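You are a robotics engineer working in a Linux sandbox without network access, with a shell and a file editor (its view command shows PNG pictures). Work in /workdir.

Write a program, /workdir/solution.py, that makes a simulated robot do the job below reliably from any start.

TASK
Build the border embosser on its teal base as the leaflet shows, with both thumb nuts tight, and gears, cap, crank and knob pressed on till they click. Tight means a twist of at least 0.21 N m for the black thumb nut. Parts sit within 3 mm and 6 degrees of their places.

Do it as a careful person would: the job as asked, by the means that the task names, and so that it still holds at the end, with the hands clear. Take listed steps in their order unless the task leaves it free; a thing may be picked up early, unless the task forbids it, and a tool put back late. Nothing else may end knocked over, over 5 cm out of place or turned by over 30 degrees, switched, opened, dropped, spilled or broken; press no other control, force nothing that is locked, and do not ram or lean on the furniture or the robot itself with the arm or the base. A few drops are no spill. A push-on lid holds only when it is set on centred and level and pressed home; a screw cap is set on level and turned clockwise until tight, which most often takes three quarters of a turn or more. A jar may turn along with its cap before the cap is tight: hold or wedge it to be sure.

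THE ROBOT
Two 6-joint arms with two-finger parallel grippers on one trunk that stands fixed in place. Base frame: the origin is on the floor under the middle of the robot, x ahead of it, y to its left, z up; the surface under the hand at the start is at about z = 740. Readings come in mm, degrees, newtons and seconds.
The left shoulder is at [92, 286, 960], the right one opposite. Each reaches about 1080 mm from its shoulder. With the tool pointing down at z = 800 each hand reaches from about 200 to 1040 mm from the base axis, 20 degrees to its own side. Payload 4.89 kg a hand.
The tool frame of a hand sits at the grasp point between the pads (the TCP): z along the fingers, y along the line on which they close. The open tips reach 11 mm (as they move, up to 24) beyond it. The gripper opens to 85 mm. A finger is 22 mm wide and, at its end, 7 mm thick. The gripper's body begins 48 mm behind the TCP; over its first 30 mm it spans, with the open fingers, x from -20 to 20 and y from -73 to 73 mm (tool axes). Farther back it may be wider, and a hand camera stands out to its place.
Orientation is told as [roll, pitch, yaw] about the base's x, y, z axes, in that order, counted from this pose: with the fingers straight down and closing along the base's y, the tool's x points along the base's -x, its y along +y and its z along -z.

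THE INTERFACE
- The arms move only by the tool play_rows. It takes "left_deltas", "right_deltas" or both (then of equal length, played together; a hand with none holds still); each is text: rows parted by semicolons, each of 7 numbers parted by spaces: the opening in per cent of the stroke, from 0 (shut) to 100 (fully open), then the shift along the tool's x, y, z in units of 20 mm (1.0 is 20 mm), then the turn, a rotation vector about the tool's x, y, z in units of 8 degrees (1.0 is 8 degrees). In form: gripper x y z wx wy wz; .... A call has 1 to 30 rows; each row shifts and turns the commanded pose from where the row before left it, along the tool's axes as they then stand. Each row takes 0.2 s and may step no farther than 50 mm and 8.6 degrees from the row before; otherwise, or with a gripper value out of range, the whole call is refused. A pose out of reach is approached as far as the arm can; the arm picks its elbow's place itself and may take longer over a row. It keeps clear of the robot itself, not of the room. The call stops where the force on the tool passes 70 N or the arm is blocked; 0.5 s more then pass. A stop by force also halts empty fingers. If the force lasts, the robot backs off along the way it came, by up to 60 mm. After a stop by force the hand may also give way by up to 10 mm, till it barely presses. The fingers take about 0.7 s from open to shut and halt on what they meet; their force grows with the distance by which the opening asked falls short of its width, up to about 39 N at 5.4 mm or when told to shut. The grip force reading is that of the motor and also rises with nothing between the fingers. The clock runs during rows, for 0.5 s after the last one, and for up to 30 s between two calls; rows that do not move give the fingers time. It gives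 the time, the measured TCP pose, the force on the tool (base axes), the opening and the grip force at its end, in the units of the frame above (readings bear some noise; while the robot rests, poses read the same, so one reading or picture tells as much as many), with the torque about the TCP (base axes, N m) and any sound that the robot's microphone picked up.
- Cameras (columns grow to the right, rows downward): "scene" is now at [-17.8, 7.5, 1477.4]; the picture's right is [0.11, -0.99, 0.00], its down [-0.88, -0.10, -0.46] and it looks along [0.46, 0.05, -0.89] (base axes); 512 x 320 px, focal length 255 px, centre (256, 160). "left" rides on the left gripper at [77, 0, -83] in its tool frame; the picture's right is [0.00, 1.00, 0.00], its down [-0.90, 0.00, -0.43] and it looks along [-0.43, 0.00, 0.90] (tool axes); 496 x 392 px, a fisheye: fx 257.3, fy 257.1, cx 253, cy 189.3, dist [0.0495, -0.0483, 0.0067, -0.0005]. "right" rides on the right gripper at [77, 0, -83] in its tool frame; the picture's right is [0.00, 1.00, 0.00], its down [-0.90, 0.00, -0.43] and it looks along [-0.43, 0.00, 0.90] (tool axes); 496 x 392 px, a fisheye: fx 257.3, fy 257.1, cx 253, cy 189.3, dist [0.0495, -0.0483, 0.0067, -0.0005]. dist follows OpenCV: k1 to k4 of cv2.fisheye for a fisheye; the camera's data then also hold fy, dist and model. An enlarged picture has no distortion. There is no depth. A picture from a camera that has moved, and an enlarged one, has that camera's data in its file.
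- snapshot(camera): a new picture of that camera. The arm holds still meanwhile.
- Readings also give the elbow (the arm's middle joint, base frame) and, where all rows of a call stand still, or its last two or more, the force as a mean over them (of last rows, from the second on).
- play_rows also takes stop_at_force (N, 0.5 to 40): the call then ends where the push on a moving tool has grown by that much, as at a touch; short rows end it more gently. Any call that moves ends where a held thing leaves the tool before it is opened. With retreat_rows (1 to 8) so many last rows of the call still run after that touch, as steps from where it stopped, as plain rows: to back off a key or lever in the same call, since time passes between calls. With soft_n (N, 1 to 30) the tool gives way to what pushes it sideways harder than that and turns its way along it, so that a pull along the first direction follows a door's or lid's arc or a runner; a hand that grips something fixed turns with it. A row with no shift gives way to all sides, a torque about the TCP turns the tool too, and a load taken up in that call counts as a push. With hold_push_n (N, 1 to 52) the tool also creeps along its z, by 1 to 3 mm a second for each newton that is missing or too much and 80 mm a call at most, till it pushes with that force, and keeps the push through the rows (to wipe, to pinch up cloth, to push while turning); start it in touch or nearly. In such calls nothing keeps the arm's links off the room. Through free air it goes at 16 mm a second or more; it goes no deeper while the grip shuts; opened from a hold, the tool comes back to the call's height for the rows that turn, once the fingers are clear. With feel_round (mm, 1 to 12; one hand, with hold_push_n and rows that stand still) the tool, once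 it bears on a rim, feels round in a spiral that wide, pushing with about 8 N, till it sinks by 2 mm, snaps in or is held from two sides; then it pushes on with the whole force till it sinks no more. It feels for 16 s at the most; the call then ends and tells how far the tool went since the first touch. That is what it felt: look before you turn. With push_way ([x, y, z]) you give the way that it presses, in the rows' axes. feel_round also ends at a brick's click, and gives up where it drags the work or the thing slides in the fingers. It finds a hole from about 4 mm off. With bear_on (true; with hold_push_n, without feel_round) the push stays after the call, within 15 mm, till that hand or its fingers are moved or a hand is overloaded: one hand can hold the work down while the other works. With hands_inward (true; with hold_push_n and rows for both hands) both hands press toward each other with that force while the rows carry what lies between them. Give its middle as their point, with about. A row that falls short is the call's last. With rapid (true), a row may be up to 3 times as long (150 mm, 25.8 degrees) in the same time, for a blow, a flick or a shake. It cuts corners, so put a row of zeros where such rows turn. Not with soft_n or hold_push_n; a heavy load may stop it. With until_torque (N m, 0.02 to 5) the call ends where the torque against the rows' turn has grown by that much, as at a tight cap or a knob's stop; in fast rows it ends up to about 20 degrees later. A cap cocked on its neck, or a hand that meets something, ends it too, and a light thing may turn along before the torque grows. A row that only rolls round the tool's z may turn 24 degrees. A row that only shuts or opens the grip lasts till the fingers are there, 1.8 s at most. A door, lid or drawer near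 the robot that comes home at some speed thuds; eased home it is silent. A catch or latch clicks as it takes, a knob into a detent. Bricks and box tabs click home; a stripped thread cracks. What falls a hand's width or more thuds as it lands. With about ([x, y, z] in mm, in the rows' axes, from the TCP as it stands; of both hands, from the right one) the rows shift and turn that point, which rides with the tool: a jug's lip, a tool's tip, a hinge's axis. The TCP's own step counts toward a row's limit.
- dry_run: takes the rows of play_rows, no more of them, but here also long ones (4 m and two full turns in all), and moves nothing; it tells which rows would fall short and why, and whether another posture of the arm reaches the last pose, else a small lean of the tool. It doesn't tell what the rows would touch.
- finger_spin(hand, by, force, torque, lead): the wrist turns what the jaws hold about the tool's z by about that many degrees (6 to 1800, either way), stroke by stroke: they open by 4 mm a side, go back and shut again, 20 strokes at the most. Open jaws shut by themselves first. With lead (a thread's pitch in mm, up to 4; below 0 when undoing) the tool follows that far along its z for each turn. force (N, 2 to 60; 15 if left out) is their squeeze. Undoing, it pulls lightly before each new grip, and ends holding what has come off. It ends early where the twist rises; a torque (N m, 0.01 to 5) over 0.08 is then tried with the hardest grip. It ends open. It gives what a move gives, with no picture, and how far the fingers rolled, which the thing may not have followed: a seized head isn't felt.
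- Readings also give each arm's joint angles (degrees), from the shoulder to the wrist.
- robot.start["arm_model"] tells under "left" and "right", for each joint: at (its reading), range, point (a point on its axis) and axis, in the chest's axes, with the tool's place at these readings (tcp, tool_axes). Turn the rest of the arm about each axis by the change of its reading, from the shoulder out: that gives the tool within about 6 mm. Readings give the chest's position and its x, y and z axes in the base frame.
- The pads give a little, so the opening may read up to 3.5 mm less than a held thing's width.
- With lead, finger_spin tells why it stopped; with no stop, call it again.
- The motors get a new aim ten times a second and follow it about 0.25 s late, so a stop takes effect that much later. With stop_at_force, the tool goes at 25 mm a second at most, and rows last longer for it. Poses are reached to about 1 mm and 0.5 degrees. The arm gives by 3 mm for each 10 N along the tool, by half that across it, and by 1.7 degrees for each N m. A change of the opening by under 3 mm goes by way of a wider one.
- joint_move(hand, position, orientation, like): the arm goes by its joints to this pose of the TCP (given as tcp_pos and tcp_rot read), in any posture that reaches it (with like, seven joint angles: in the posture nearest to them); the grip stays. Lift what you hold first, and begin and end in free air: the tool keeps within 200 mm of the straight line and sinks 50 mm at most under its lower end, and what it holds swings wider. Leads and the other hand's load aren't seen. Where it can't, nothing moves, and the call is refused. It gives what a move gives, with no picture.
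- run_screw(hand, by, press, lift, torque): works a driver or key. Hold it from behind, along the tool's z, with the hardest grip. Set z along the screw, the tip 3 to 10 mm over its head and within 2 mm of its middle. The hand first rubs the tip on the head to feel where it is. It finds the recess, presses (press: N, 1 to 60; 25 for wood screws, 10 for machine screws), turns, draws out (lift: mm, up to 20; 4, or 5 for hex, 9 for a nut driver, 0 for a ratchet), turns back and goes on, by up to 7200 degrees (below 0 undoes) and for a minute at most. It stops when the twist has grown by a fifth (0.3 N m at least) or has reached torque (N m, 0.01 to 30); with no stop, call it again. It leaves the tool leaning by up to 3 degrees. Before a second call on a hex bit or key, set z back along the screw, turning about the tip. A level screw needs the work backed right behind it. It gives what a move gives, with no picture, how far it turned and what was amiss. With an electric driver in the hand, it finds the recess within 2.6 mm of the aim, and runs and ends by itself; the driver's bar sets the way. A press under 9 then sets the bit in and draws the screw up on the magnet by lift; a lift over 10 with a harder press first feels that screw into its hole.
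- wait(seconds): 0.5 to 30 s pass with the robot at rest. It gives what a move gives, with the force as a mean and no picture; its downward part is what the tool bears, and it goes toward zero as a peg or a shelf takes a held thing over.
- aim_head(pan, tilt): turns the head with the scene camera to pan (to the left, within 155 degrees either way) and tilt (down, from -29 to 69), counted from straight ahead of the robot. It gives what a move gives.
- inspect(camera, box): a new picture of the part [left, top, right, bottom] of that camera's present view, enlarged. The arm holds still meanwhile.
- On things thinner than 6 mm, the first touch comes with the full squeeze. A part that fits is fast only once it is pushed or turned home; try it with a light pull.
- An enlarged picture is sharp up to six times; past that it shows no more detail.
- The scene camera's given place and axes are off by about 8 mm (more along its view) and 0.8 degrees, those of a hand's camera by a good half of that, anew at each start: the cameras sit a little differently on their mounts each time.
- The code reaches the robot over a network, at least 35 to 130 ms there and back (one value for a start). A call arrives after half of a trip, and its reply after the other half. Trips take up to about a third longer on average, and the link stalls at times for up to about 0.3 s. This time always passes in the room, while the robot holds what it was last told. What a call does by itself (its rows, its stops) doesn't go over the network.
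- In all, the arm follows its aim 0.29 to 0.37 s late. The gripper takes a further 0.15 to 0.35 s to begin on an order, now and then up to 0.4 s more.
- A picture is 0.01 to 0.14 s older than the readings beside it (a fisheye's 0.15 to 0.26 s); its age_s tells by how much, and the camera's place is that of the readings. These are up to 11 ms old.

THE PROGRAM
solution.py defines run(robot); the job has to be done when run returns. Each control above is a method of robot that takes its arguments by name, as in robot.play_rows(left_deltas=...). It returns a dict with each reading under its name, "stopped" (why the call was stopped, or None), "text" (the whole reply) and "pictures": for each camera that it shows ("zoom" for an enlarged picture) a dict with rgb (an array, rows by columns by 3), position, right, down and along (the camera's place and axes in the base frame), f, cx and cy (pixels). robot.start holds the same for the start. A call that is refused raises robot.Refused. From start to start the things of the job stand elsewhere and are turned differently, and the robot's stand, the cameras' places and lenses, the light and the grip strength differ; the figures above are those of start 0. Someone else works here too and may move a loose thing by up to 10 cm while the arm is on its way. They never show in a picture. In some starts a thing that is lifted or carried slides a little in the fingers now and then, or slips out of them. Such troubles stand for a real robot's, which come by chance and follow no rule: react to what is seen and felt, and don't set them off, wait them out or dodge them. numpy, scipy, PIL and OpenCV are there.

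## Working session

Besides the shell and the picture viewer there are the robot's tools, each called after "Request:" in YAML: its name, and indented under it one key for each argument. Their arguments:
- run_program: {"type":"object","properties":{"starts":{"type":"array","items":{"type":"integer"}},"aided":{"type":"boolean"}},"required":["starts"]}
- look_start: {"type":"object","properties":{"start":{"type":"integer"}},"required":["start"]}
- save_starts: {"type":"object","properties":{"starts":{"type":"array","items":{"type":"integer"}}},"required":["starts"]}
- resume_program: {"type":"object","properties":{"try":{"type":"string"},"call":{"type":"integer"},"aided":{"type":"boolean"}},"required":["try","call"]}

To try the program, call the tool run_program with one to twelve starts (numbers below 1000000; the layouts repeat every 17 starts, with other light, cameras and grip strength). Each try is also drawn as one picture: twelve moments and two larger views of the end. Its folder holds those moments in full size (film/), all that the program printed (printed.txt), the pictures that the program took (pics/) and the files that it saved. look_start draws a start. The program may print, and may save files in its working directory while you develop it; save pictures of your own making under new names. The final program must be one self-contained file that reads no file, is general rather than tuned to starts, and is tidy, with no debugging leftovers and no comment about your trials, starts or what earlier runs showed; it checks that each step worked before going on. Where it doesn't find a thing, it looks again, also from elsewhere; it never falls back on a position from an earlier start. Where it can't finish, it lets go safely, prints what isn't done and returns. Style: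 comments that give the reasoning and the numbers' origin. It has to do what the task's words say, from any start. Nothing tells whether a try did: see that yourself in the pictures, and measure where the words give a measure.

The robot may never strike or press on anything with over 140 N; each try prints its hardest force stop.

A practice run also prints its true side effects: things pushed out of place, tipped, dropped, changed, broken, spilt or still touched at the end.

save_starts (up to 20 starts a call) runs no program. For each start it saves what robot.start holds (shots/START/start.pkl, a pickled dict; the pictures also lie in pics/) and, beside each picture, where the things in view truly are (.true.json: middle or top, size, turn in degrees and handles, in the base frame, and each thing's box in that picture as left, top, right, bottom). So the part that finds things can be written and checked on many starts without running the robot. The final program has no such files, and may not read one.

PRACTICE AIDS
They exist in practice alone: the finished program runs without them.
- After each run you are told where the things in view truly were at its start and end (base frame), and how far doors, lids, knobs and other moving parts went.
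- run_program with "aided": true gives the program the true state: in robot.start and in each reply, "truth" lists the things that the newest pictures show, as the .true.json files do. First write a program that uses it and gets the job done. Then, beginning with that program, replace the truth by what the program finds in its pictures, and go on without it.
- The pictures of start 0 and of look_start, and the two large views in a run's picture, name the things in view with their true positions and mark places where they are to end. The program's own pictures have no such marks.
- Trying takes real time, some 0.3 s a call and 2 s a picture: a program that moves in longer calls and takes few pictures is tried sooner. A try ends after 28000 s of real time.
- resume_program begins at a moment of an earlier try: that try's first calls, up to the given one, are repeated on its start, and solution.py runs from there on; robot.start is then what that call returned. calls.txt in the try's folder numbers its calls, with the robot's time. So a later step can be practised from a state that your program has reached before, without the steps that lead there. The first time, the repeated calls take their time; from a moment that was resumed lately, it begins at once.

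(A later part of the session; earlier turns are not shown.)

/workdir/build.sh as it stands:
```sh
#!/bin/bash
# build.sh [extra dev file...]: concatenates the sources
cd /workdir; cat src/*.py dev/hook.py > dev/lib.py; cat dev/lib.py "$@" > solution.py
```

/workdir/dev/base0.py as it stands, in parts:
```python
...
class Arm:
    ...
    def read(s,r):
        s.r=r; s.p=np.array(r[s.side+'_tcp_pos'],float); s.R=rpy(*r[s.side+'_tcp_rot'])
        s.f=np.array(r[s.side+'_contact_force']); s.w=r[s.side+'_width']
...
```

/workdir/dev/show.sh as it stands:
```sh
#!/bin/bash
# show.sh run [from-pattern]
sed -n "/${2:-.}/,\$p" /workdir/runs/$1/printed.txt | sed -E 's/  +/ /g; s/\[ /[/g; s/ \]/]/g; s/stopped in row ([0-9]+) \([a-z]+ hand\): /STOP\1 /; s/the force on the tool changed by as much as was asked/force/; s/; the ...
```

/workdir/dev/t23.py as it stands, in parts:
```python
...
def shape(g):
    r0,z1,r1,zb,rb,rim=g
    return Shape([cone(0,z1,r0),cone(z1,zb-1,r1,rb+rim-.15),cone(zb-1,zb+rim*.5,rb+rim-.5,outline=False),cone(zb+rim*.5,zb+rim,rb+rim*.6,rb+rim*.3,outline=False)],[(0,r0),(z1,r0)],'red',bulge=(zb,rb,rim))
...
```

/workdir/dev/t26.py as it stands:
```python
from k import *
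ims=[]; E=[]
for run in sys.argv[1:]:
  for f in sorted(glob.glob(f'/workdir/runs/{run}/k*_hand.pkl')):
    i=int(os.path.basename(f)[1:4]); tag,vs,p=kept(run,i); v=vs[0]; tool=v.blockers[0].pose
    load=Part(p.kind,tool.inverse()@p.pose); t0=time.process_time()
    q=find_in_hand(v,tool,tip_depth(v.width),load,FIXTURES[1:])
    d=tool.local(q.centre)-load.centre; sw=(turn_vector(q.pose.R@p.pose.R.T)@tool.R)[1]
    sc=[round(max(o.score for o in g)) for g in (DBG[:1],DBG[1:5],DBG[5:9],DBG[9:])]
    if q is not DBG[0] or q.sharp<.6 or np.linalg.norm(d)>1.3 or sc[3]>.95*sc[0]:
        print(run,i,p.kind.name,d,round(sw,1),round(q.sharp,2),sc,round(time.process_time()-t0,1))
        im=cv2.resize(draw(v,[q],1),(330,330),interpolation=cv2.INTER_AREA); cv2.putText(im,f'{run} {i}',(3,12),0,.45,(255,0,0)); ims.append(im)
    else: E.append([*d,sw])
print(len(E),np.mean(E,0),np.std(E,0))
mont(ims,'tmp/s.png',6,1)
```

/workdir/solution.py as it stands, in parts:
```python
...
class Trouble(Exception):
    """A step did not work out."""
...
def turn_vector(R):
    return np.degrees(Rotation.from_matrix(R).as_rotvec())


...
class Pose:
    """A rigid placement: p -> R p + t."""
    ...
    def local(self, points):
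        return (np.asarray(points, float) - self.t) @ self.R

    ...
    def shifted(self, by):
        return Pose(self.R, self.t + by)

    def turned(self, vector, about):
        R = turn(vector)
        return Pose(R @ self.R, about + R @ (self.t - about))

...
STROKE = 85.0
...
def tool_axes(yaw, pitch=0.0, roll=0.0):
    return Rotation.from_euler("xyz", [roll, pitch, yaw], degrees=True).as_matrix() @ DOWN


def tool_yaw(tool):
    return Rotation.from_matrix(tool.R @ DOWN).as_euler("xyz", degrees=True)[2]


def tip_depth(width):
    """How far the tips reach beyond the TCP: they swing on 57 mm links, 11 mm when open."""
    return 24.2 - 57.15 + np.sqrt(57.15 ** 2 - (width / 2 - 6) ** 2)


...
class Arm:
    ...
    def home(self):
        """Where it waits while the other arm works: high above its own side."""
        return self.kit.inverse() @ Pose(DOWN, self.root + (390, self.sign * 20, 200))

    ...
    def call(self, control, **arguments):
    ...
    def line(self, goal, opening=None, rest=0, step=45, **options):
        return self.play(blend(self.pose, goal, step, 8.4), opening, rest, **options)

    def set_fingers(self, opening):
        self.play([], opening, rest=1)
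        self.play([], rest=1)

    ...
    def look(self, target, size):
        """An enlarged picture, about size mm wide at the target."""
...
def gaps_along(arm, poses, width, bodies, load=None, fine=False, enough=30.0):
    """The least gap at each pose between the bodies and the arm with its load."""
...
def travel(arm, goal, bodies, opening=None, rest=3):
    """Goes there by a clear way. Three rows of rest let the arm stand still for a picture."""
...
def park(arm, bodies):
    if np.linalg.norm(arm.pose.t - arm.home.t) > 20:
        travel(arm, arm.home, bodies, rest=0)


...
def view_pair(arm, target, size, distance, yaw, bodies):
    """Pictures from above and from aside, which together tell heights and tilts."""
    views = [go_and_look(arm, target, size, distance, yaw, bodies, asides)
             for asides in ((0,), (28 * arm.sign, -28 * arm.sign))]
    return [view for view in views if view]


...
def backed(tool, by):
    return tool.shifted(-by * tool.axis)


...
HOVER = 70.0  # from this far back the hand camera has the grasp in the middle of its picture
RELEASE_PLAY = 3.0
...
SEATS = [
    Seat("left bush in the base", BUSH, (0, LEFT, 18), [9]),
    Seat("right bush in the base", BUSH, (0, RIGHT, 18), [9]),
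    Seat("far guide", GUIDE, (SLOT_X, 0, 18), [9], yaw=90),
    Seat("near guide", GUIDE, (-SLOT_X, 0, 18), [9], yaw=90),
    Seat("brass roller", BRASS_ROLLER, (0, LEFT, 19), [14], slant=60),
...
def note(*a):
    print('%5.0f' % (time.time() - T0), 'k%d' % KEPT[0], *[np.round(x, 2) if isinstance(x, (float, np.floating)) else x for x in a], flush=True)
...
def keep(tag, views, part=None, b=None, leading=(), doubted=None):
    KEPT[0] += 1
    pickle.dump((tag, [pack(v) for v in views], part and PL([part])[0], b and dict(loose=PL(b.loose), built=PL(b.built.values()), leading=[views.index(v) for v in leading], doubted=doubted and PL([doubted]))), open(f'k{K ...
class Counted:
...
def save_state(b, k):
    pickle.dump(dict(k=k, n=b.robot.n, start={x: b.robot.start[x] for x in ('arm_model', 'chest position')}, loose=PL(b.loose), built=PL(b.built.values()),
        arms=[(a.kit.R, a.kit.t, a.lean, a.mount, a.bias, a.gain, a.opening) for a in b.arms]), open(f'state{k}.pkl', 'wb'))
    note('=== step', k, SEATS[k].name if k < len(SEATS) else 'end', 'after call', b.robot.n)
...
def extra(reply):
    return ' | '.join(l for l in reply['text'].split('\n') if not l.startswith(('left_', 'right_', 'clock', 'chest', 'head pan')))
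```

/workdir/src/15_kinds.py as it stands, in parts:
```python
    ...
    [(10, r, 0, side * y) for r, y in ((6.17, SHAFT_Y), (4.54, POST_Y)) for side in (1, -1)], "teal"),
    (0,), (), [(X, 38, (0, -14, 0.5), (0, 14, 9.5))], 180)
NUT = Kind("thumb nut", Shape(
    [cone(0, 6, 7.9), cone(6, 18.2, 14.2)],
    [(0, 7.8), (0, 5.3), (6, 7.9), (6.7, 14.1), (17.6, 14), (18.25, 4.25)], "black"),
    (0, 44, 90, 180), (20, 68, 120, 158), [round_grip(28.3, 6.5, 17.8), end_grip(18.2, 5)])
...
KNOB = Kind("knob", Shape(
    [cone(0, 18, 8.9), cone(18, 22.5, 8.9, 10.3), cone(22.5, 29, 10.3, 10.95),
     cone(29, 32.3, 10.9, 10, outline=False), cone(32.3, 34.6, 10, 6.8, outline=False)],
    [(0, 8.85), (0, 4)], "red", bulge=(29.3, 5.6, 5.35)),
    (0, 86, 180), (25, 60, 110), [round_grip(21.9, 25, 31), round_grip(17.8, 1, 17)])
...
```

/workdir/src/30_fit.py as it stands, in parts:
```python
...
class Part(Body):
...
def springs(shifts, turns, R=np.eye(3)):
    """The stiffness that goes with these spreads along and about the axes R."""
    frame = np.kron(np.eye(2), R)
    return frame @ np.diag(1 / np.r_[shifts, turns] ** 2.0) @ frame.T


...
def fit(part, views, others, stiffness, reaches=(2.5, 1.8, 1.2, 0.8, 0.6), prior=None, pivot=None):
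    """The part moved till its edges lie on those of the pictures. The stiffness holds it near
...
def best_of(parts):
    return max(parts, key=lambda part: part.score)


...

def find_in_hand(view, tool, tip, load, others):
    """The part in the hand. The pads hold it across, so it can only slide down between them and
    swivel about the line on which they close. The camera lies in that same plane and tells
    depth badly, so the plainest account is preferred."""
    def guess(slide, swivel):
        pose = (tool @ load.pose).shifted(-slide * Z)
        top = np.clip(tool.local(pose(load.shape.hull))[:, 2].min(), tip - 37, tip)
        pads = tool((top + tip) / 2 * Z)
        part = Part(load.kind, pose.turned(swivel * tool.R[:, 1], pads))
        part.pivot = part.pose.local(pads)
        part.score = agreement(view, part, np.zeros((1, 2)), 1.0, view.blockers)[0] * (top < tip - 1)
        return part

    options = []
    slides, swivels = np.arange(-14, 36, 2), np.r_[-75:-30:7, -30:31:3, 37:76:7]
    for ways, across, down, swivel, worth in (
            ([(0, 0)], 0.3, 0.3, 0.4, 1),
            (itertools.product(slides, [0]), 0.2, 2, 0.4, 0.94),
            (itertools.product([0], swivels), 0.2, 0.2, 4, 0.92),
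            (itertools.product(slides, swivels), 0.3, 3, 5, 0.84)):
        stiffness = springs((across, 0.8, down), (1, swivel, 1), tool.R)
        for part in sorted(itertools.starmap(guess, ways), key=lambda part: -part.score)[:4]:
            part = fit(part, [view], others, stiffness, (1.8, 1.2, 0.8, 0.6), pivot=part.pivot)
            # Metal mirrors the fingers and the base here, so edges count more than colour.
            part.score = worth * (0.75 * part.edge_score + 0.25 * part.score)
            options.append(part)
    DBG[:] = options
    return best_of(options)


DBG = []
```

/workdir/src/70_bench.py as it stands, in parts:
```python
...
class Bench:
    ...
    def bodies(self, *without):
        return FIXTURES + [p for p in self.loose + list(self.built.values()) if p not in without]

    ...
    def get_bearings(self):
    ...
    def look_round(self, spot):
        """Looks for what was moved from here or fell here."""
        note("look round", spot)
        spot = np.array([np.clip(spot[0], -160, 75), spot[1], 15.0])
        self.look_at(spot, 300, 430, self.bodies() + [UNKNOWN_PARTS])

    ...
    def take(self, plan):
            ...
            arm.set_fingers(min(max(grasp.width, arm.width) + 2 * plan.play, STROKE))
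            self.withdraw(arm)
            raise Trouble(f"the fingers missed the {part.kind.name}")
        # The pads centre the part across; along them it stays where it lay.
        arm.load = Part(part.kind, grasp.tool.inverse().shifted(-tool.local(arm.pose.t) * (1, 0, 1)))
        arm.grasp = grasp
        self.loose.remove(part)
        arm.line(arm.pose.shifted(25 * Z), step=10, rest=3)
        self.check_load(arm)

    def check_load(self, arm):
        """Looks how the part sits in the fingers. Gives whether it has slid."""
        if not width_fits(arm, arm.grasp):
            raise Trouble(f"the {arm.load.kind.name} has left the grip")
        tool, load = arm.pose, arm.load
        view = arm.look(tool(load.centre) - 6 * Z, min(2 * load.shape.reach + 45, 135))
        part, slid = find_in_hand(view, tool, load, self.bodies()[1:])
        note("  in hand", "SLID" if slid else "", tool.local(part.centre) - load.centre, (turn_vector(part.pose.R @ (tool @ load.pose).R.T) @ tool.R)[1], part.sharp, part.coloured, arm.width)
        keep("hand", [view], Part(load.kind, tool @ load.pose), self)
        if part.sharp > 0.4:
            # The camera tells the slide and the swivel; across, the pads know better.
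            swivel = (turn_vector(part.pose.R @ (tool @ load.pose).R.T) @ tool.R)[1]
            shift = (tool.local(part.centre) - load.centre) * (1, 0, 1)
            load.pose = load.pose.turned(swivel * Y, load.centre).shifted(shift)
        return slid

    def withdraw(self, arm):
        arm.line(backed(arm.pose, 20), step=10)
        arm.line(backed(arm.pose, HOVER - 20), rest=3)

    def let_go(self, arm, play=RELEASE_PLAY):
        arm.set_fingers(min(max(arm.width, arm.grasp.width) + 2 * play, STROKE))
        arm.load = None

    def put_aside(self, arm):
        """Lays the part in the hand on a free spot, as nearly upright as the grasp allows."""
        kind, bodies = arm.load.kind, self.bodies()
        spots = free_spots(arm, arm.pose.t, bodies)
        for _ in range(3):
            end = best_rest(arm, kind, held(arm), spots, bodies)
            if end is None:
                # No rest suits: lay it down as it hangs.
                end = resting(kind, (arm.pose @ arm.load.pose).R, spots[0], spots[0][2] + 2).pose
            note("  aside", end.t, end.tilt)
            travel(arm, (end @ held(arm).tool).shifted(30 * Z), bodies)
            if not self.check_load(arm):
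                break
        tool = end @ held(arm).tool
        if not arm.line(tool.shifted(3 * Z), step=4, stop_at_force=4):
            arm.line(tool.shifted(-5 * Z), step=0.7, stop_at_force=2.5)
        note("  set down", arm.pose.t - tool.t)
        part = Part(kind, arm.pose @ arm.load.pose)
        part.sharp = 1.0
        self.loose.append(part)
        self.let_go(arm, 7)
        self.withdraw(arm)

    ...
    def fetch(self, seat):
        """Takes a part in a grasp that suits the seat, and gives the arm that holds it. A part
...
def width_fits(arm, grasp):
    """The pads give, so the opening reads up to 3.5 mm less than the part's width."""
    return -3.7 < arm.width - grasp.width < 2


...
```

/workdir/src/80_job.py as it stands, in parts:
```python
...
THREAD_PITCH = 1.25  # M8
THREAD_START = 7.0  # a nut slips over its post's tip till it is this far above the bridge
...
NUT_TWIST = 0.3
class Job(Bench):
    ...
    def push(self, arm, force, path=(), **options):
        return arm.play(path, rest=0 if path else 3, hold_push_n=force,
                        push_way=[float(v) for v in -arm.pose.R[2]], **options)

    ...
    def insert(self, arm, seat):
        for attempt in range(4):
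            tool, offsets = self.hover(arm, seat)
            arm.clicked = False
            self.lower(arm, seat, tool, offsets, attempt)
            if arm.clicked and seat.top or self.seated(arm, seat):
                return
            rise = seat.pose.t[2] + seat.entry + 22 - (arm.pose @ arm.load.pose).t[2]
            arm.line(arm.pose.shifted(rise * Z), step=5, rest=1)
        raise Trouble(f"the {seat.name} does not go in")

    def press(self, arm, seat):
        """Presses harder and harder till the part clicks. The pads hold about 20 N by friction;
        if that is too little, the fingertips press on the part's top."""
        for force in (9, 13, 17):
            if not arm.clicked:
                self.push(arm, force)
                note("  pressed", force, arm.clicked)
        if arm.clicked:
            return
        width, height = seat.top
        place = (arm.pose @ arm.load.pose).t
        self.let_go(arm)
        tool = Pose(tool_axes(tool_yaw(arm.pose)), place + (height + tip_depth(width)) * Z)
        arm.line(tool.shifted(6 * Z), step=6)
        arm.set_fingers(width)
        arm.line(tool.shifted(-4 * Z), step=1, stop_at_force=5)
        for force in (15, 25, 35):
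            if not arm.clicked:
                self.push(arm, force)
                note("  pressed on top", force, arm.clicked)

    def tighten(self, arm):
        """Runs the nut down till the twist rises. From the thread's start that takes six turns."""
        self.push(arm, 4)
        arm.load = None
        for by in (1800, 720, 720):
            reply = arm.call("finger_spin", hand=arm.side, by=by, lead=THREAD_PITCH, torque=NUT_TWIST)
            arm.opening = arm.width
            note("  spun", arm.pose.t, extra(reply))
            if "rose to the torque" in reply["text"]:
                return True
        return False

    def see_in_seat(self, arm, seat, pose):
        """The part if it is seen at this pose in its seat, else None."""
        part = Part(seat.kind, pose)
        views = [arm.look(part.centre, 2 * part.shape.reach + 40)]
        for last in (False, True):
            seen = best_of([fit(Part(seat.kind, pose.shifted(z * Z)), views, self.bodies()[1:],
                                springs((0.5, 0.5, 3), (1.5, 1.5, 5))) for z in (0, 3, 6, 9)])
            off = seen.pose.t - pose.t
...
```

```bash
cd /workdir && export OMP_NUM_THREADS=1 && python - <<'E'
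p='src/30_fit.py'; s=open(p).read()
s=s.replace("def find_in_hand(view, tool, tip, load, others):","def find_in_hand(view, tool, tip, load, others, pushed):")
s=s.replace('''    depth badly, so the plainest account is preferred."""''','''    depth badly, so the plainest account is preferred. Only a part that was pushed can rise."""''')
s=s.replace("np.arange(-14, 36, 2), np.r_","np.arange(-14 if pushed else 2, 36, 2), np.r_")
s=s.replace("    DBG[:] = options\n","").replace("DBG = []\n\n","")
open(p,'w').write(s)
p='src/15_kinds.py'; s=open(p).read()
s=s.replace("(0, 14, 9.5))], 180)","(0, 14, 9.5))], 360)")
open(p,'w').write(s)
p='src/70_bench.py'; s=open(p).read()
a=s.index("    def check_load("); b=s.index("    def withdraw(")
s=s[:a]+'''    def check_load(self, arm, pushed=False):
        """Looks how the part sits in the fingers. Gives whether it has slid."""
        if not width_fits(arm, arm.grasp):
            raise Trouble(f"the {arm.load.kind.name} has left the grip")
        tool, load = arm.pose, arm.load
        view = arm.look(tool(load.centre) - 6 * Z, min(2 * load.shape.reach + 45, 135))
        part = find_in_hand(view, tool, tip_depth(arm.width), load, self.bodies()[1:], pushed)
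        # The camera tells the slide and the swivel; across, the pads know better.
        swivel = (turn_vector(part.pose.R @ (tool @ load.pose).R.T) @ tool.R)[1]
        shift = (tool.local(part.centre) - load.centre) * (1, 0, 1)
        slid = part.sharp > 0.4 and (np.linalg.norm(shift) > 2 or abs(swivel) > 6)
        note("  in hand", "SLID" if slid else "", tool.local(part.centre) - load.centre, swivel, part.sharp, part.coloured, arm.width)
        keep("hand", [view], Part(load.kind, tool @ load.pose), self)
        if part.sharp > 0.4:
            load.pose = load.pose.turned(swivel * Y, load.centre).shifted(shift)
        return slid

'''+s[b:]
open(p,'w').write(s)
p='src/80_job.py'; s=open(p).read()
s=s.replace('''        self.check_load(arm)
        pose = arm.pose @ arm.load.pose
''','''        self.check_load(arm, pushed=True)
        pose = arm.pose @ arm.load.pose
''')
s=s.replace('''            rise = seat.pose.t[2] + seat.entry + 22 - (arm.pose @ arm.load.pose).t[2]
            arm.line(arm.pose.shifted(rise * Z), step=5, rest=1)
        raise Trouble(f"the {seat.name} does not go in")
''','''            self.lift_out(arm, seat)
        raise Trouble(f"the {seat.name} does not go in")

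    def lift_out(self, arm, seat):
        rise = seat.pose.t[2] + seat.entry + 22 - (arm.pose @ arm.load.pose).t[2]
        arm.line(arm.pose.shifted(rise * Z), step=5, rest=3)
''')
a=s.index("    def press(")
s=s[:a]+'''    def press(self, arm, seat):
        """Presses harder and harder, and gives whether the part has clicked. The pads hold about
        20 N by friction; if that is too little, the fingertips press on the part's top."""
        for force in (9, 13, 17):
            if not arm.clicked:
                self.push(arm, force)
                note("  pressed", force, arm.clicked)
        if arm.clicked:
            return True
        width, height = seat.top
        place = (arm.pose @ arm.load.pose).t
        self.let_go(arm)
        tool = Pose(tool_axes(tool_yaw(arm.pose)), place + (height - 0.5 + tip_depth(width)) * Z)
        arm.line(tool.shifted(7 * Z), step=6)
        arm.set_fingers(width)
        arm.line(tool.shifted(-4 * Z), step=1, stop_at_force=5)
        for force in (15, 25, 35):
            if not arm.clicked:
                self.push(arm, force)
                note("  pressed on top", force, arm.clicked)
        return arm.clicked

    def spin(self, arm, by, **options):
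        reply = arm.call("finger_spin", hand=arm.side, by=by, lead=np.sign(by) * THREAD_PITCH, **options)
        arm.opening = arm.width
        note("  spun", arm.pose.t, extra(reply))
        return reply["text"]

    def tighten(self, arm):
        """Runs the nut down, and gives whether it is tight on the bridge: that takes six turns
        from the thread's start, while a cocked nut jams at once."""
        self.push(arm, 4)
        arm.load, top = None, arm.pose.t[2]
        for by in (1800, 720, 720):
            if "rose to the torque" in self.spin(arm, by, torque=NUT_TWIST):
                return top - arm.pose.t[2] > THREAD_START / 2
        return False

    def straighten_crank(self, arm, seat):
        """With the knob in the hand, turns the crank back to where the leaflet shows it."""
        off = (arm.pose @ arm.load.pose).t - seat.pose.t
        note("  crank off", off)
        if abs(off[0]) > 1:
            arm.line(arm.pose.shifted(-off * (1, 1, 0)), step=1, rest=1, stop_at_force=8)

    def see_in_seat(self, arm, seat):
        """Whether the part is seen in its seat; if not at once, then from two more sides."""
        size = 2 * seat.kind.shape.reach + 40
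        part = Part(seat.kind, seat.pose)
        views = [arm.look(part.centre, size)]
        for last in (False, True):
            seen = best_of([fit(Part(seat.kind, seat.pose.shifted(z * Z)), views, self.bodies()[1:],
                                springs((0.5, 0.5, 3), (1.5, 1.5, 5))) for z in (0, 3, 6, 9)])
            off = seen.pose.t - seat.pose.t
            note("  in seat", off, seen.pose.tilt, seen.sharp)
            keep("seat", views, seen, self)
            if seen.sharp > 0.55 and np.linalg.norm(off) < 2.2 and seen.pose.tilt < 4:
                return True
            if not last:
                views += view_pair(arm, part.centre, size, 240, tool_yaw(arm.pose), self.bodies() + [part])
        return False

    def take_back(self, arm, seat, tool, load):
        """Grips a part again where it was let go, and lifts it out."""
        travel(arm, backed(tool, HOVER), self.bodies() + [Part(seat.kind, tool @ load.pose)],
               opening=arm.grasp.width + 2 * RELEASE_PLAY)
        arm.line(tool, step=3, stop_at_force=4)
        for _ in range(2 if seat.kind is NUT else 0):
            if not width_fits(arm, arm.grasp):
                self.spin(arm, -1400)
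        arm.set_fingers(0)
        arm.load = load
        self.lift_out(arm, seat)
        self.check_load(arm, pushed=True)

    def build(self, seat):
        arm = self.fetch(seat)
        for again in (False, True, True):
            self.insert(arm, seat)
            tool, load = arm.pose, arm.load
            # A click, or a nut's twist after its full way down, proves more than a picture.
            sure = self.tighten(arm) if seat.kind is NUT else seat.top and self.press(arm, seat)
            if sure and seat.kind is KNOB and arm.load:
                self.straighten_crank(arm, seat)
            if arm.load:
                self.let_go(arm)
            self.withdraw(arm)
            seen = self.see_in_seat(arm, seat)
            if sure or seen and seat.kind is not NUT and not seat.top:
                self.built[seat] = Part(seat.kind, seat.pose)
                return
            self.take_back(arm, seat, tool, load)
        raise Trouble(f"the {seat.name} does not stay in")

    def free_hands(self):
        """Lays down what a hand still holds. Gives the places where the hands were at work."""
        spots = []
        for arm in self.arms:
            if np.linalg.norm(arm.pose.t - arm.home.t) < 20:
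                continue
            spots.append(arm.pose.t)
            if arm.load and width_fits(arm, arm.grasp):
                self.put_aside(arm)
            else:
                arm.load = None
                if gaps_along(arm, [arm.pose], STROKE, self.bodies())[0] < 25:
                    arm.set_fingers(min(arm.width + 2 * RELEASE_PLAY, STROKE))
                    self.withdraw(arm)
        return spots

    def work(self):
        self.get_bearings()
        for seat in SEATS:
            save_state(self, SEATS.index(seat))
            for attempt in range(7):
                try:
                    if attempt:
                        for spot in self.free_hands():
                            self.look_round(spot)
                    self.build(seat)
                    break
                except NotFound:
                    raise
                except Trouble as trouble:
                    print(f"{seat.name}: {trouble}")
            else:
                raise Trouble(f"the {seat.name} could not be put in")
        save_state(self, 18)

    def leave(self):
        self.free_hands()
        for arm in self.arms:
            park(arm, self.bodies())


def run(robot):
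    job = Job(robot)
    for step in (job.work, job.leave):
        try:
            step()
        except Trouble as trouble:
            print(f"Stopped: {trouble}.")
    missing = [seat.name for seat in SEATS if seat not in job.built]
    print(f"Not done: {', '.join(missing)}." if missing else "The embosser is built.")

'''
s=s.replace("for again in (False, True, True):","for _ in range(3):")
open(p,'w').write(s)
E
cat > dev/r1.py <<'E'

import traceback
_run = run
def run(robot):
    try:
        _run(Counted(robot))
    except Exception:
        print(traceback.format_exc())
    print(' ' * 2500)
E
sed -i 's/FIXTURES\[1:\])$/FIXTURES[1:],False)/' dev/t26.py; ./build.sh dev/r1.py; python -c "
import solution"; python -m pyflakes solution.py 2>&1 | head
```

```text
python3.13: No module named pyflakes
```

```bash
cd /workdir && cat > dev/lint.py <<'E'
import ast,sys,builtins,symtable
src=open(sys.argv[1]).read(); T=symtable.symtable(src,'s','exec')
top={s.get_name() for s in T.get_symbols() if s.is_assigned() or s.is_imported() or s.is_namespace()}|set(dir(builtins))
used=set()
def walk(t):
    for s in t.get_symbols():
        if s.is_referenced() and (s.is_global() or t is T):
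            used.add(s.get_name())
            if s.get_name() not in top: print('undefined',s.get_name(),'in',t.get_name())
        if t.get_type()=='function' and s.is_local() and not s.is_referenced() and not s.is_free() and not s.get_name().startswith(('_','.')) and s.get_name()!='self' and len(sys.argv)>2 and not any(s.get_name() in [x.get_name() for x in c.get_symbols()] for c in t.get_children()): print('unused local',s.get_name(),'in',t.get_name())
    for c in t.get_children(): walk(c)
walk(T)
if len(sys.argv)>2:
    print('unused',sorted(top-set(dir(builtins))-used))
    A=ast.parse(src); attrs={n.attr for n in ast.walk(A) if isinstance(n,ast.Attribute) and isinstance(n.ctx,ast.Load)}
    print('unused methods',[f.name for c in ast.walk(A) if isinstance(c,ast.ClassDef) for f in c.body if isinstance(f,ast.FunctionDef) and f.name not in attrs and f.name[0]!='_'])
    print('unused attrs',{n.attr for n in ast.walk(A) if isinstance(n,ast.Attribute) and isinstance(n.ctx,ast.Store)}-attrs)
E
python dev/lint.py solution.py x
```

```text
unused local step in outline_samples
unused local colour in __init__
unused local x0 in __init__
unused local y0 in __init__
unused local x1 in __init__
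unused local y1 in __init__
unused local k in genexpr
unused local picture in given_axes
unused local thin in edge_distance
unused local angle in edge_distance
unused local shrink in hides
unused local labels in blobs
unused local pale in find_parts
unused local side in hand_balls
unused local y in hand_balls
unused local z in hand_balls
unused local places in find_path
unused local step in genexpr
unused local robot in head_view
unused local target in view_pair
unused local size in view_pair
unused local distance in view_pair
unused local yaw in view_pair
unused local bodies in view_pair
unused local R in alike
unused local play in first_costs
unused local widths in first_costs
unused local tools in hand_costs
unused local group in hand_costs
unused local way in hand_costs
unused local arm in free_spots
unused local spins in rest_poses
unused local without in bodies
unused local yaw in patch_views
unused local rest in plan_aside
unused local choosy in plan_for
unused local hover in sight
unused local others in sight
unused local stiffness in sight
unused local seat in wiggle
unused local angle in wiggle
unused local way in wiggle
unused local axis in wiggle
unused ['load_state', 'unpack']
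unused methods []
unused attrs set()
```

Request:
run_program:
  starts: [35,38,45,39]

```text
start 35: the program ran to its end; ended at 1372 s after 575 calls; force stops 0; side effects: none; picture: runs/015_start35/film.png
truly, at the start (base frame, mm): bronze bush middle [321.0, 59.0, 747.0], turned 120.0 degrees; bronze bush middle [605.0, -373.0, 747.0], turned -179.0 degrees; bronze bush middle [491.0, 96.0, 758.0], turned -90.0 degrees; bronze bush middle [509.0, -347.0, 748.0], turned -96.0 degrees; brass pattern roller middle [321.0, 278.0, 795.0], turned -16.0 degrees; black pressure roller middle [417.0, -333.0, 802.0], turned -12.0 degrees; white strip guide middle [613.0, 329.0, 764.0], turned -61.0 degrees; spacer tube middle [296.0, 214.0, 766.0], turned 25.0 degrees; white strip guide middle [511.0, -304.0, 775.0], turned -174.0 degrees; spacer tube middle [621.0, 24.0, 766.0], turned -80.0 degrees; teal bridge plate middle [397.0, -20.0, 764.0], turned -90.0 degrees; black thumb nut middle [378.0, 319.0, 749.0], turned -169.0 degrees; black thumb nut middle [343.0, -317.0, 760.0], turned -58.0 degrees; orange gear middle [304.0, 8.0, 748.0], turned 11.0 degrees; yellow gear middle [506.0, 234.0, 759.0], turned 174.0 degrees; black spindle cap middle [505.0, 357.0, 746.0], turned 70.0 degrees
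truly, at the end (base frame, mm): bronze bush middle [527.0, -36.0, 765.0], turned 44.0 degrees; bronze bush middle [527.0, -4.0, 765.0], turned -135.0 degrees; bronze bush middle [527.0, -4.0, 827.0], turned -45.0 degrees; brass pattern roller middle [527.0, -4.0, 814.0], turned -48.0 degrees; black pressure roller middle [527.0, -37.0, 810.0], turned 79.0 degrees; white strip guide middle [560.0, -20.0, 782.0], turned -90.0 degrees; spacer tube middle [527.0, -90.0, 793.0], turned -9.0 degrees; white strip guide middle [494.0, -20.0, 782.0], turned -90.0 degrees; spacer tube middle [527.0, 50.0, 793.0], turned -112.0 degrees; teal bridge plate middle [527.0, -20.0, 824.0], turned -90.0 degrees; black thumb nut middle [526.0, -90.0, 838.0], turned 65.0 degrees; black thumb nut middle [527.0, 50.0, 838.0], turned -76.0 degrees; orange gear middle [527.0, -4.0, 844.0], turned 17.0 degrees; yellow gear middle [527.0, -37.0, 844.0], turned 108.0 degrees; black spindle cap middle [527.0, -37.0, 858.0], turned 40.0 degrees; silver crank middle [526.0, -28.0, 872.0], turned -91.0 degrees

start 38: the program ran to its end; ended at 1280 s after 541 calls; force stops 0; side effects: none; picture: runs/015_start38/film.png
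truly, at the start (base frame, mm): bronze bush middle [643.0, 314.0, 747.0], turned 129.0 degrees; bronze bush middle [811.0, -371.0, 747.0], turned -18.0 degrees; bronze bush middle [594.0, 338.0, 747.0], turned 61.0 degrees; bronze bush middle [657.0, -243.0, 758.0], turned 38.0 degrees; brass pattern roller middle [509.0, 241.0, 795.0], turned 113.0 degrees; black pressure roller middle [592.0, -240.0, 802.0], turned -30.0 degrees; white strip guide middle [836.0, 219.0, 764.0], turned 61.0 degrees; spacer tube middle [719.0, 316.0, 766.0], turned 151.0 degrees; white strip guide middle [716.0, -242.0, 775.0], turned 88.0 degrees; spacer tube middle [529.0, -141.0, 766.0], turned 0.0 degrees; teal bridge plate middle [597.0, -20.0, 764.0], turned -90.0 degrees; black thumb nut middle [507.0, -31.0, 749.0], turned 8.0 degrees; black thumb nut middle [797.0, -194.0, 760.0], turned -88.0 degrees; orange gear middle [836.0, -286.0, 748.0], turned 28.0 degrees; yellow gear middle [515.0, 310.0, 748.0], turned -147.0 degrees; black spindle cap middle [853.0, 259.0, 746.0], turned -29.0 degrees
truly, at the end (base frame, mm): bronze bush middle [727.0, -36.0, 827.0], turned -25.0 degrees; bronze bush middle [727.0, -36.0, 765.0], turned 81.0 degrees; bronze bush middle [727.0, -4.0, 765.0], turned 10.0 degrees; bronze bush middle [727.0, -4.0, 827.0], turned 70.0 degrees; brass pattern roller middle [727.0, -3.0, 814.0], turned 82.0 degrees; black pressure roller middle [727.0, -36.0, 810.0], turned -64.0 degrees; white strip guide middle [760.0, -20.0, 782.0], turned 90.0 degrees; spacer tube middle [727.0, -90.0, 793.0], turned 118.0 degrees; white strip guide middle [694.0, -20.0, 782.0], turned 90.0 degrees; spacer tube middle [727.0, 51.0, 793.0], turned 45.0 degrees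; teal bridge plate middle [727.0, -19.0, 824.0], turned -90.0 degrees; black thumb nut middle [727.0, 50.0, 838.0], turned -47.0 degrees; black thumb nut middle [727.0, -90.0, 838.0], turned -152.0 degrees; orange gear middle [727.0, -3.0, 844.0], turned 77.0 degrees; yellow gear middle [727.0, -36.0, 844.0], turned 138.0 degrees; black spindle cap middle [727.0, -36.0, 858.0], turned -62.0 degrees

start 45: the program ran to its end; ended at 1586 s after 680 calls; force stops 0; side effects: none; picture: runs/015_start45/film.png
truly, at the start (base frame, mm): bronze bush middle [426.0, 48.0, 758.0], turned -59.0 degrees; bronze bush middle [511.0, -201.0, 749.0], turned -78.0 degrees; bronze bush middle [450.0, 92.0, 758.0], turned -104.0 degrees; bronze bush middle [348.0, -289.0, 758.0], turned 109.0 degrees; brass pattern roller middle [285.0, 245.0, 806.0], turned -136.0 degrees; black pressure roller middle [334.0, -401.0, 791.0], turned -132.0 degrees; white strip guide middle [316.0, 99.0, 775.0], turned 42.0 degrees; spacer tube middle [233.0, -64.0, 766.0], turned 24.0 degrees; white strip guide middle [200.0, -297.0, 764.0], turned -47.0 degrees; spacer tube middle [206.0, -146.0, 749.0], turned 95.0 degrees; teal bridge plate middle [297.0, -70.0, 764.0], turned -90.0 degrees; black thumb nut middle [360.0, 272.0, 749.0], turned -103.0 degrees; black thumb nut middle [400.0, -242.0, 760.0], turned -54.0 degrees; orange gear middle [427.0, -364.0, 759.0], turned -146.0 degrees; yellow gear middle [236.0, 101.0, 756.0], turned 178.0 degrees; black spindle cap middle [203.0, -107.0, 746.0], turned 106.0 degrees
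truly, at the end (base frame, mm): bronze bush middle [428.0, -53.0, 827.0], turned -10.0 degrees; bronze bush middle [427.0, -86.0, 827.0], turned -33.0 degrees; bronze bush middle [427.0, -54.0, 765.0], turned -149.0 degrees; bronze bush middle [427.0, -86.0, 766.0], turned 69.0 degrees; brass pattern roller middle [428.0, -54.0, 814.0], turned -166.0 degrees; black pressure roller middle [427.0, -86.0, 810.0], turned -164.0 degrees; white strip guide middle [460.0, -70.0, 782.0], turned 90.0 degrees; spacer tube middle [428.0, 0.0, 793.0], turned 42.0 degrees; white strip guide middle [395.0, -70.0, 782.0], turned -90.0 degrees; spacer tube middle [428.0, -140.0, 793.0], turned 74.0 degrees; teal bridge plate middle [427.0, -69.0, 824.0], turned -90.0 degrees; black thumb nut middle [427.0, 0.0, 838.0], turned 144.0 degrees; black thumb nut middle [427.0, -140.0, 838.0], turned -89.0 degrees; orange gear middle [428.0, -54.0, 844.0], turned -97.0 degrees; yellow gear middle [427.0, -86.0, 844.0], turned 104.0 degrees; black spindle cap middle [203.0, -107.0, 746.0], turned 106.0 degrees

start 39: the program ran to its end; ended at 338 s after 167 calls; force stops 0; side effects: none; picture: runs/015_start39/film.png
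truly, at the start (base frame, mm): bronze bush middle [193.0, -52.0, 747.0], turned 119.0 degrees; bronze bush middle [513.0, -62.0, 747.0], turned 131.0 degrees; bronze bush middle [193.0, 141.0, 747.0], turned -175.0 degrees; bronze bush middle [440.0, -181.0, 758.0], turned 12.0 degrees; brass pattern roller middle [379.0, 326.0, 795.0], turned -84.0 degrees; black pressure roller middle [407.0, -299.0, 766.0], turned -22.0 degrees; white strip guide middle [430.0, 237.0, 775.0], turned -112.0 degrees; spacer tube middle [474.0, 335.0, 749.0], turned 7.0 degrees; white strip guide middle [513.0, -182.0, 764.0], turned 85.0 degrees; spacer tube middle [248.0, 53.0, 777.0], turned 12.0 degrees; teal bridge plate middle [297.0, -20.0, 764.0], turned -90.0 degrees; black thumb nut middle [482.0, 153.0, 760.0], turned 169.0 degrees; black thumb nut middle [210.0, -282.0, 749.0], turned -127.0 degrees; orange gear middle [388.0, -194.0, 759.0], turned -151.0 degrees; yellow gear middle [396.0, 119.0, 759.0], turned -159.0 degrees; black spindle cap middle [483.0, 220.0, 757.0], turned -105.0 degrees
truly, at the end (base frame, mm): bronze bush middle [193.0, -52.0, 747.0], turned 119.0 degrees; bronze bush middle [513.0, -62.0, 747.0], turned 131.0 degrees; bronze bush middle [193.0, 141.0, 747.0], turned -175.0 degrees; bronze bush middle [440.0, -181.0, 758.0], turned 12.0 degrees; brass pattern roller middle [379.0, 326.0, 795.0], turned -84.0 degrees; black pressure roller middle [407.0, -299.0, 766.0], turned -22.0 degrees; white strip guide middle [430.0, 237.0, 775.0], turned -112.0 degrees; spacer tube middle [474.0, 335.0, 749.0], turned 7.0 degrees; white strip guide middle [513.0, -182.0, 764.0], turned 85.0 degrees; spacer tube middle [248.0, 53.0, 777.0],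 turned 12.0 degrees; teal bridge plate middle [297.0, -20.0, 764.0], turned -90.0 degrees; black thumb nut middle [482.0, 153.0, 760.0], turned 169.0 degrees; black thumb nut middle [210.0, -282.0, 749.0], turned -127.0 degrees; orange gear middle [388.0, -194.0, 759.0], turned -151.0 degrees; yellow gear middle [396.0, 119.0, 759.0], turned -159.0 degrees; black spindle cap middle [483.0, 220.0, 757.0], turned -105.0 degrees
```

```bash
cd /workdir; for s in 35 38 45 39; do echo "== $s"; dev/show.sh 015_start$s . 200 | grep -v '^ *[0-9]* k[0-9]* \(down\|gate\|hover\|gripped\|===\|plan\|examined\|in hand \[\|seated\|in seat\|pressed\|calib\)' | head -50; done
```

```text
== 35
 176 k1 survey [('black roller', 1), ('brass roller', 1), ('bridge', 1), ('bush', 4), ('cap', 1), ('crank', 1), ('guide', 2), ('knob', 1), ('orange gear', 1), ('spacer', 2), ('thumb nut', 2), ('yellow
right bush in the base: the bush has slid too far in the fingers
 250 k10 aside [-50.04 459.98 2.] 0.0
 258 k11 set down [0.72 -2.12 -0.89]
 261 k11 look round [-206.64 78.63 55.8]
 303 k16 felt [-0.66 0.12 0.38] STOP3 it sank and bears again, or is held from two sides (rebased)
 656 k57 sighted brass roller [0.35 -0.58 0.] 0.89
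 658 k58 sighted black roller [-0.9 -0.27 0.] 0.92
 734 k65 sighted brass roller [0.18 0.01 0.] 0.9
 793 k72 sighted black roller [-0.91 -0.38 -0.] 0.91
 941 k81 spun [-0.27 69.84 122.95] fingers rolled: 1050.0 | strokes: 7
 1017 k81 spun [-0.27 69.74 120.75] fingers rolled: 720.0 | strokes: 5
 1084 k81 spun [0.63 70.44 120.55] fingers rolled: 434.0 | strokes: 5 | stopped: the twist at the wrist rose to the torque asked for
 1237 k87 spun [-0.28 -70.56 124.95] fingers rolled: 1040.0 | strokes: 7
 1320 k87 spun [-0.48 -70.06 123.45] fingers rolled: 720.0 | strokes: 5
 1387 k87 spun [-0.58 -70.06 122.45] fingers rolled: 434.0 | strokes: 5 | stopped: the twist at the wrist rose to the torque asked for
 1425 k92 ['heard: snap']
 1467 k97 ['heard: snap']
 1514 k103 ['heard: snap']
 1553 k108 ['heard: snap']
 1579 k112 sighted crank [-2.24 0.14 -0.] 0.72
 1597 k114 ['heard: snap']
 1597 k114 crank off [-1.97 -1.01 0.29]
The embosser is built.
== 38
 181 k1 survey [('black roller', 1), ('brass roller', 1), ('bridge', 1), ('bush', 4), ('cap', 1), ('crank', 1), ('guide', 2), ('knob', 1), ('orange gear', 1), ('spacer', 2), ('thumb nut', 2), ('yellow
 264 k11 felt [-0.35 -0.8 -0.7] STOP3 it sank and bears again, or is held from two sides (rebased)
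 570 k52 sighted brass roller [0.03 0.44 0.] 0.81
 572 k53 sighted black roller [0.47 0.29 0.] 0.86
 658 k60 sighted brass roller [-0.18 -0.2 0.] 0.97
 696 k62 felt [-1.17 0.18 -0.69] STOP3 it sank and bears again, or is held from two sides (rebased)
 755 k67 sighted black roller [0.59 0.16 0.] 0.9
 882 k76 spun [-0.24 69.74 123.86] fingers rolled: 1060.0 | strokes: 7
 956 k76 spun [0.46 70.34 121.86] fingers rolled: 720.0 | strokes: 5
 1032 k76 spun [0.36 70.34 119.66] fingers rolled: 434.0 | strokes: 5 | stopped: the twist at the wrist rose to the torque asked for
 1163 k82 spun [0.43 -70.26 123.26] fingers rolled: 1050.0 | strokes: 7
 1240 k82 spun [-0.87 -70.46 121.96] fingers rolled: 720.0 | strokes: 5
 1321 k82 spun [0.53 -69.96 121.06] fingers rolled: 434.0 | strokes: 5 | stopped: the twist at the wrist rose to the torque asked for
 1361 k87 ['heard: snap']
 1406 k92 ['heard: snap']
 1452 k98 ['heard: snap']
 1500 k103 ['heard: snap']
 1522 k107 sighted crank [-0.31 0.4 -0.] 0.8
 1534 k109 ['heard: snap']
 1534 k109 crank off [-0.14 -0.53 0.06]
The embosser is built.
== 45
 187 k1 survey [('black roller', 1), ('brass roller', 1), ('bridge', 1), ('bush', 4), ('cap', 1), ('crank', 1), ('guide', 2), ('knob', 1), ('orange gear', 1), ('spacer', 2), ('thumb nut', 2), ('yellow
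 269 k11 felt [0.22 0.42 0.49] STOP3 it sank and bears again, or is held from two sides (rebased)
 346 k22 aside [-150. -400. 2.] 0.0
 354 k23 set down [-0.35 0.17 -2.34]
 378 k25 in hand SLID [-1.62 -0.17 4.25] -0.11 0.87 0.94 30.1
 378 k26 aside [-10. -420. 2.] 0.0
 385 k27 set down [-1.09 0.39 -0.29]
 651 k56 aside [-70.03 160. 13.] 0.0
 666 k57 set down [-0.06 1.11 -2.41]
 758 k66 sighted brass roller [-0.37 0.88 -0.] 0.9
 759 k67 sighted black roller [-0.22 0.33 0.] 0.94
 788 k69 felt [-0.36 0.95 -0.09] STOP3 it sank and bears again, or is held from two sides (rebased)
 822 k74 sighted brass roller [-0.25 0.92 0.] 0.91
 846 k76 felt [0.47 0.83 -0.03] STOP3 it sank and bears again, or is held from two sides (rebased)
 877 k81 aside [44.2 -456.65 7.21] 63.0
 886 k82 set down [-1.03 2.12 -2.44]
right bush in the bridge: the right hand did not get there: STOP6 the arm was blocked (forearm on something outside) (rebased)
 896 k83 look round [95.72 -480.29 88.67]
right bush in the bridge: the right hand did not get there: STOP6 the arm was blocked (forearm on something outside) (rebased)
 909 k85 look round [93.42 -480.18 87.07]
right bush in the bridge: the right hand did not get there: STOP6 the arm was blocked (forearm on something outside) (rebased)
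 928 k87 look round [94.02 -481.69 91.07]
 954 k91 aside [49.98 -459.96 2.] 0.0
 965 k92 set down [1.46 -0.61 -2.02]
 993 k95 sighted black roller [-0.22 -0.75 -0.] 0.92
 1011 k98 sighted black roller [-0.28 -0.82 0.] 0.92
 1195 k107 spun [0.01 69.88 122.07] stops so far: 3 | fingers rolled: 1050.0 | strokes: 7
 1280 k107 spun [0.21 69.68 120.07] stops so far: 3 | fingers rolled: 720.0 | strokes: 5
 1357 k107 spun [0.61 70.18 119.37] stops so far: 3 | fingers rolled: 433.0 | strokes: 5 | stopped: the twist at the wrist rose to the torque asked for
 1473 k113 spun [0.78 -70.06 122.06] stops so far: 3 | fingers rolled: 1050.0 | strokes: 7
 1523 k113 spun [0.58 -70.06 119.56] stops so far: 3 | fingers rolled: 720.0 | strokes: 5
 1571 k113 spun [0.38 -69.86 118.86] stops so far: 3 | fingers rolled: 433.0 | strokes: 5 | stopped: the twist at the wrist rose to the torque asked for
 1614 k118 ['heard: snap']
 1664 k123 ['heard: snap']
cap: the right hand did not get there: STOP5 the arm was blocked (arm near the robot's body) (rebased)
 1681 k125 look round [-289.34 0.39 96.57]
cap: the right hand did not get there: STOP6 the arm was blocked (arm near the robot's body) (rebased)
 1700 k127 look round [-280.13 6.28 88.77]
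cap: the right hand did not get there: STOP5 the arm was blocked (arm near the robot's body) (rebased)
 1720 k129 look round [-291.04 -2.91 98.57]
cap: the right hand did not get there: None
 1740 k131 look round [-212.92 21.73 73.67]
cap: the right hand did not get there: STOP6 the arm was blocked (arm near the robot's body) (rebased)
 1762 k133 look round [-277.93 7.78 93.87]
cap: the right hand did not get there: STOP5 the arm was blocked (arm near the robot's body) (rebased)
 1783 k135 look round [-286.73 6.39 94.97]
cap: the right hand did not get there: STOP5 the arm was blocked (arm near the robot's body) (rebased)
Stopped: the cap could not be put in.
Not done: cap, crank, knob.
== 39
 188 k1 survey [('black roller', 1), ('brass roller', 1), ('bridge', 1), ('bush', 4), ('cap', 2), ('crank', 1), ('guide', 2), ('knob', 1), ('orange gear', 1), ('spacer', 2), ('thumb nut', 2), ('yellow
left bush in the base: the fingers missed the bush
 217 k3 look round [-233.64 161.8 113.04]
left bush in the base: the fingers missed the bush
 241 k6 look round [-234.44 160.6 113.44]
left bush in the base: the right hand did not get there: None
 254 k7 look round [-206.49 202.48 249.63]
left bush in the base: the fingers missed the bush
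 283 k10 look round [-233.94 160.3 109.74]
left bush in the base: the fingers missed the bush
 302 k13 look round [-231.84 164.7 110.24]
left bush in the base: the fingers missed the bush
 325 k16 look round [-233.64 165.1 109.14]
left bush in the base: the right hand did not get there: None
Stopped: the left bush in the base could not be put in.
Not done: left bush in the base, right bush in the base, far guide, near guide, brass roller, black roller, left spacer, right spacer, bridge, left bush in the bridge, right bush in the bridge, left t
```

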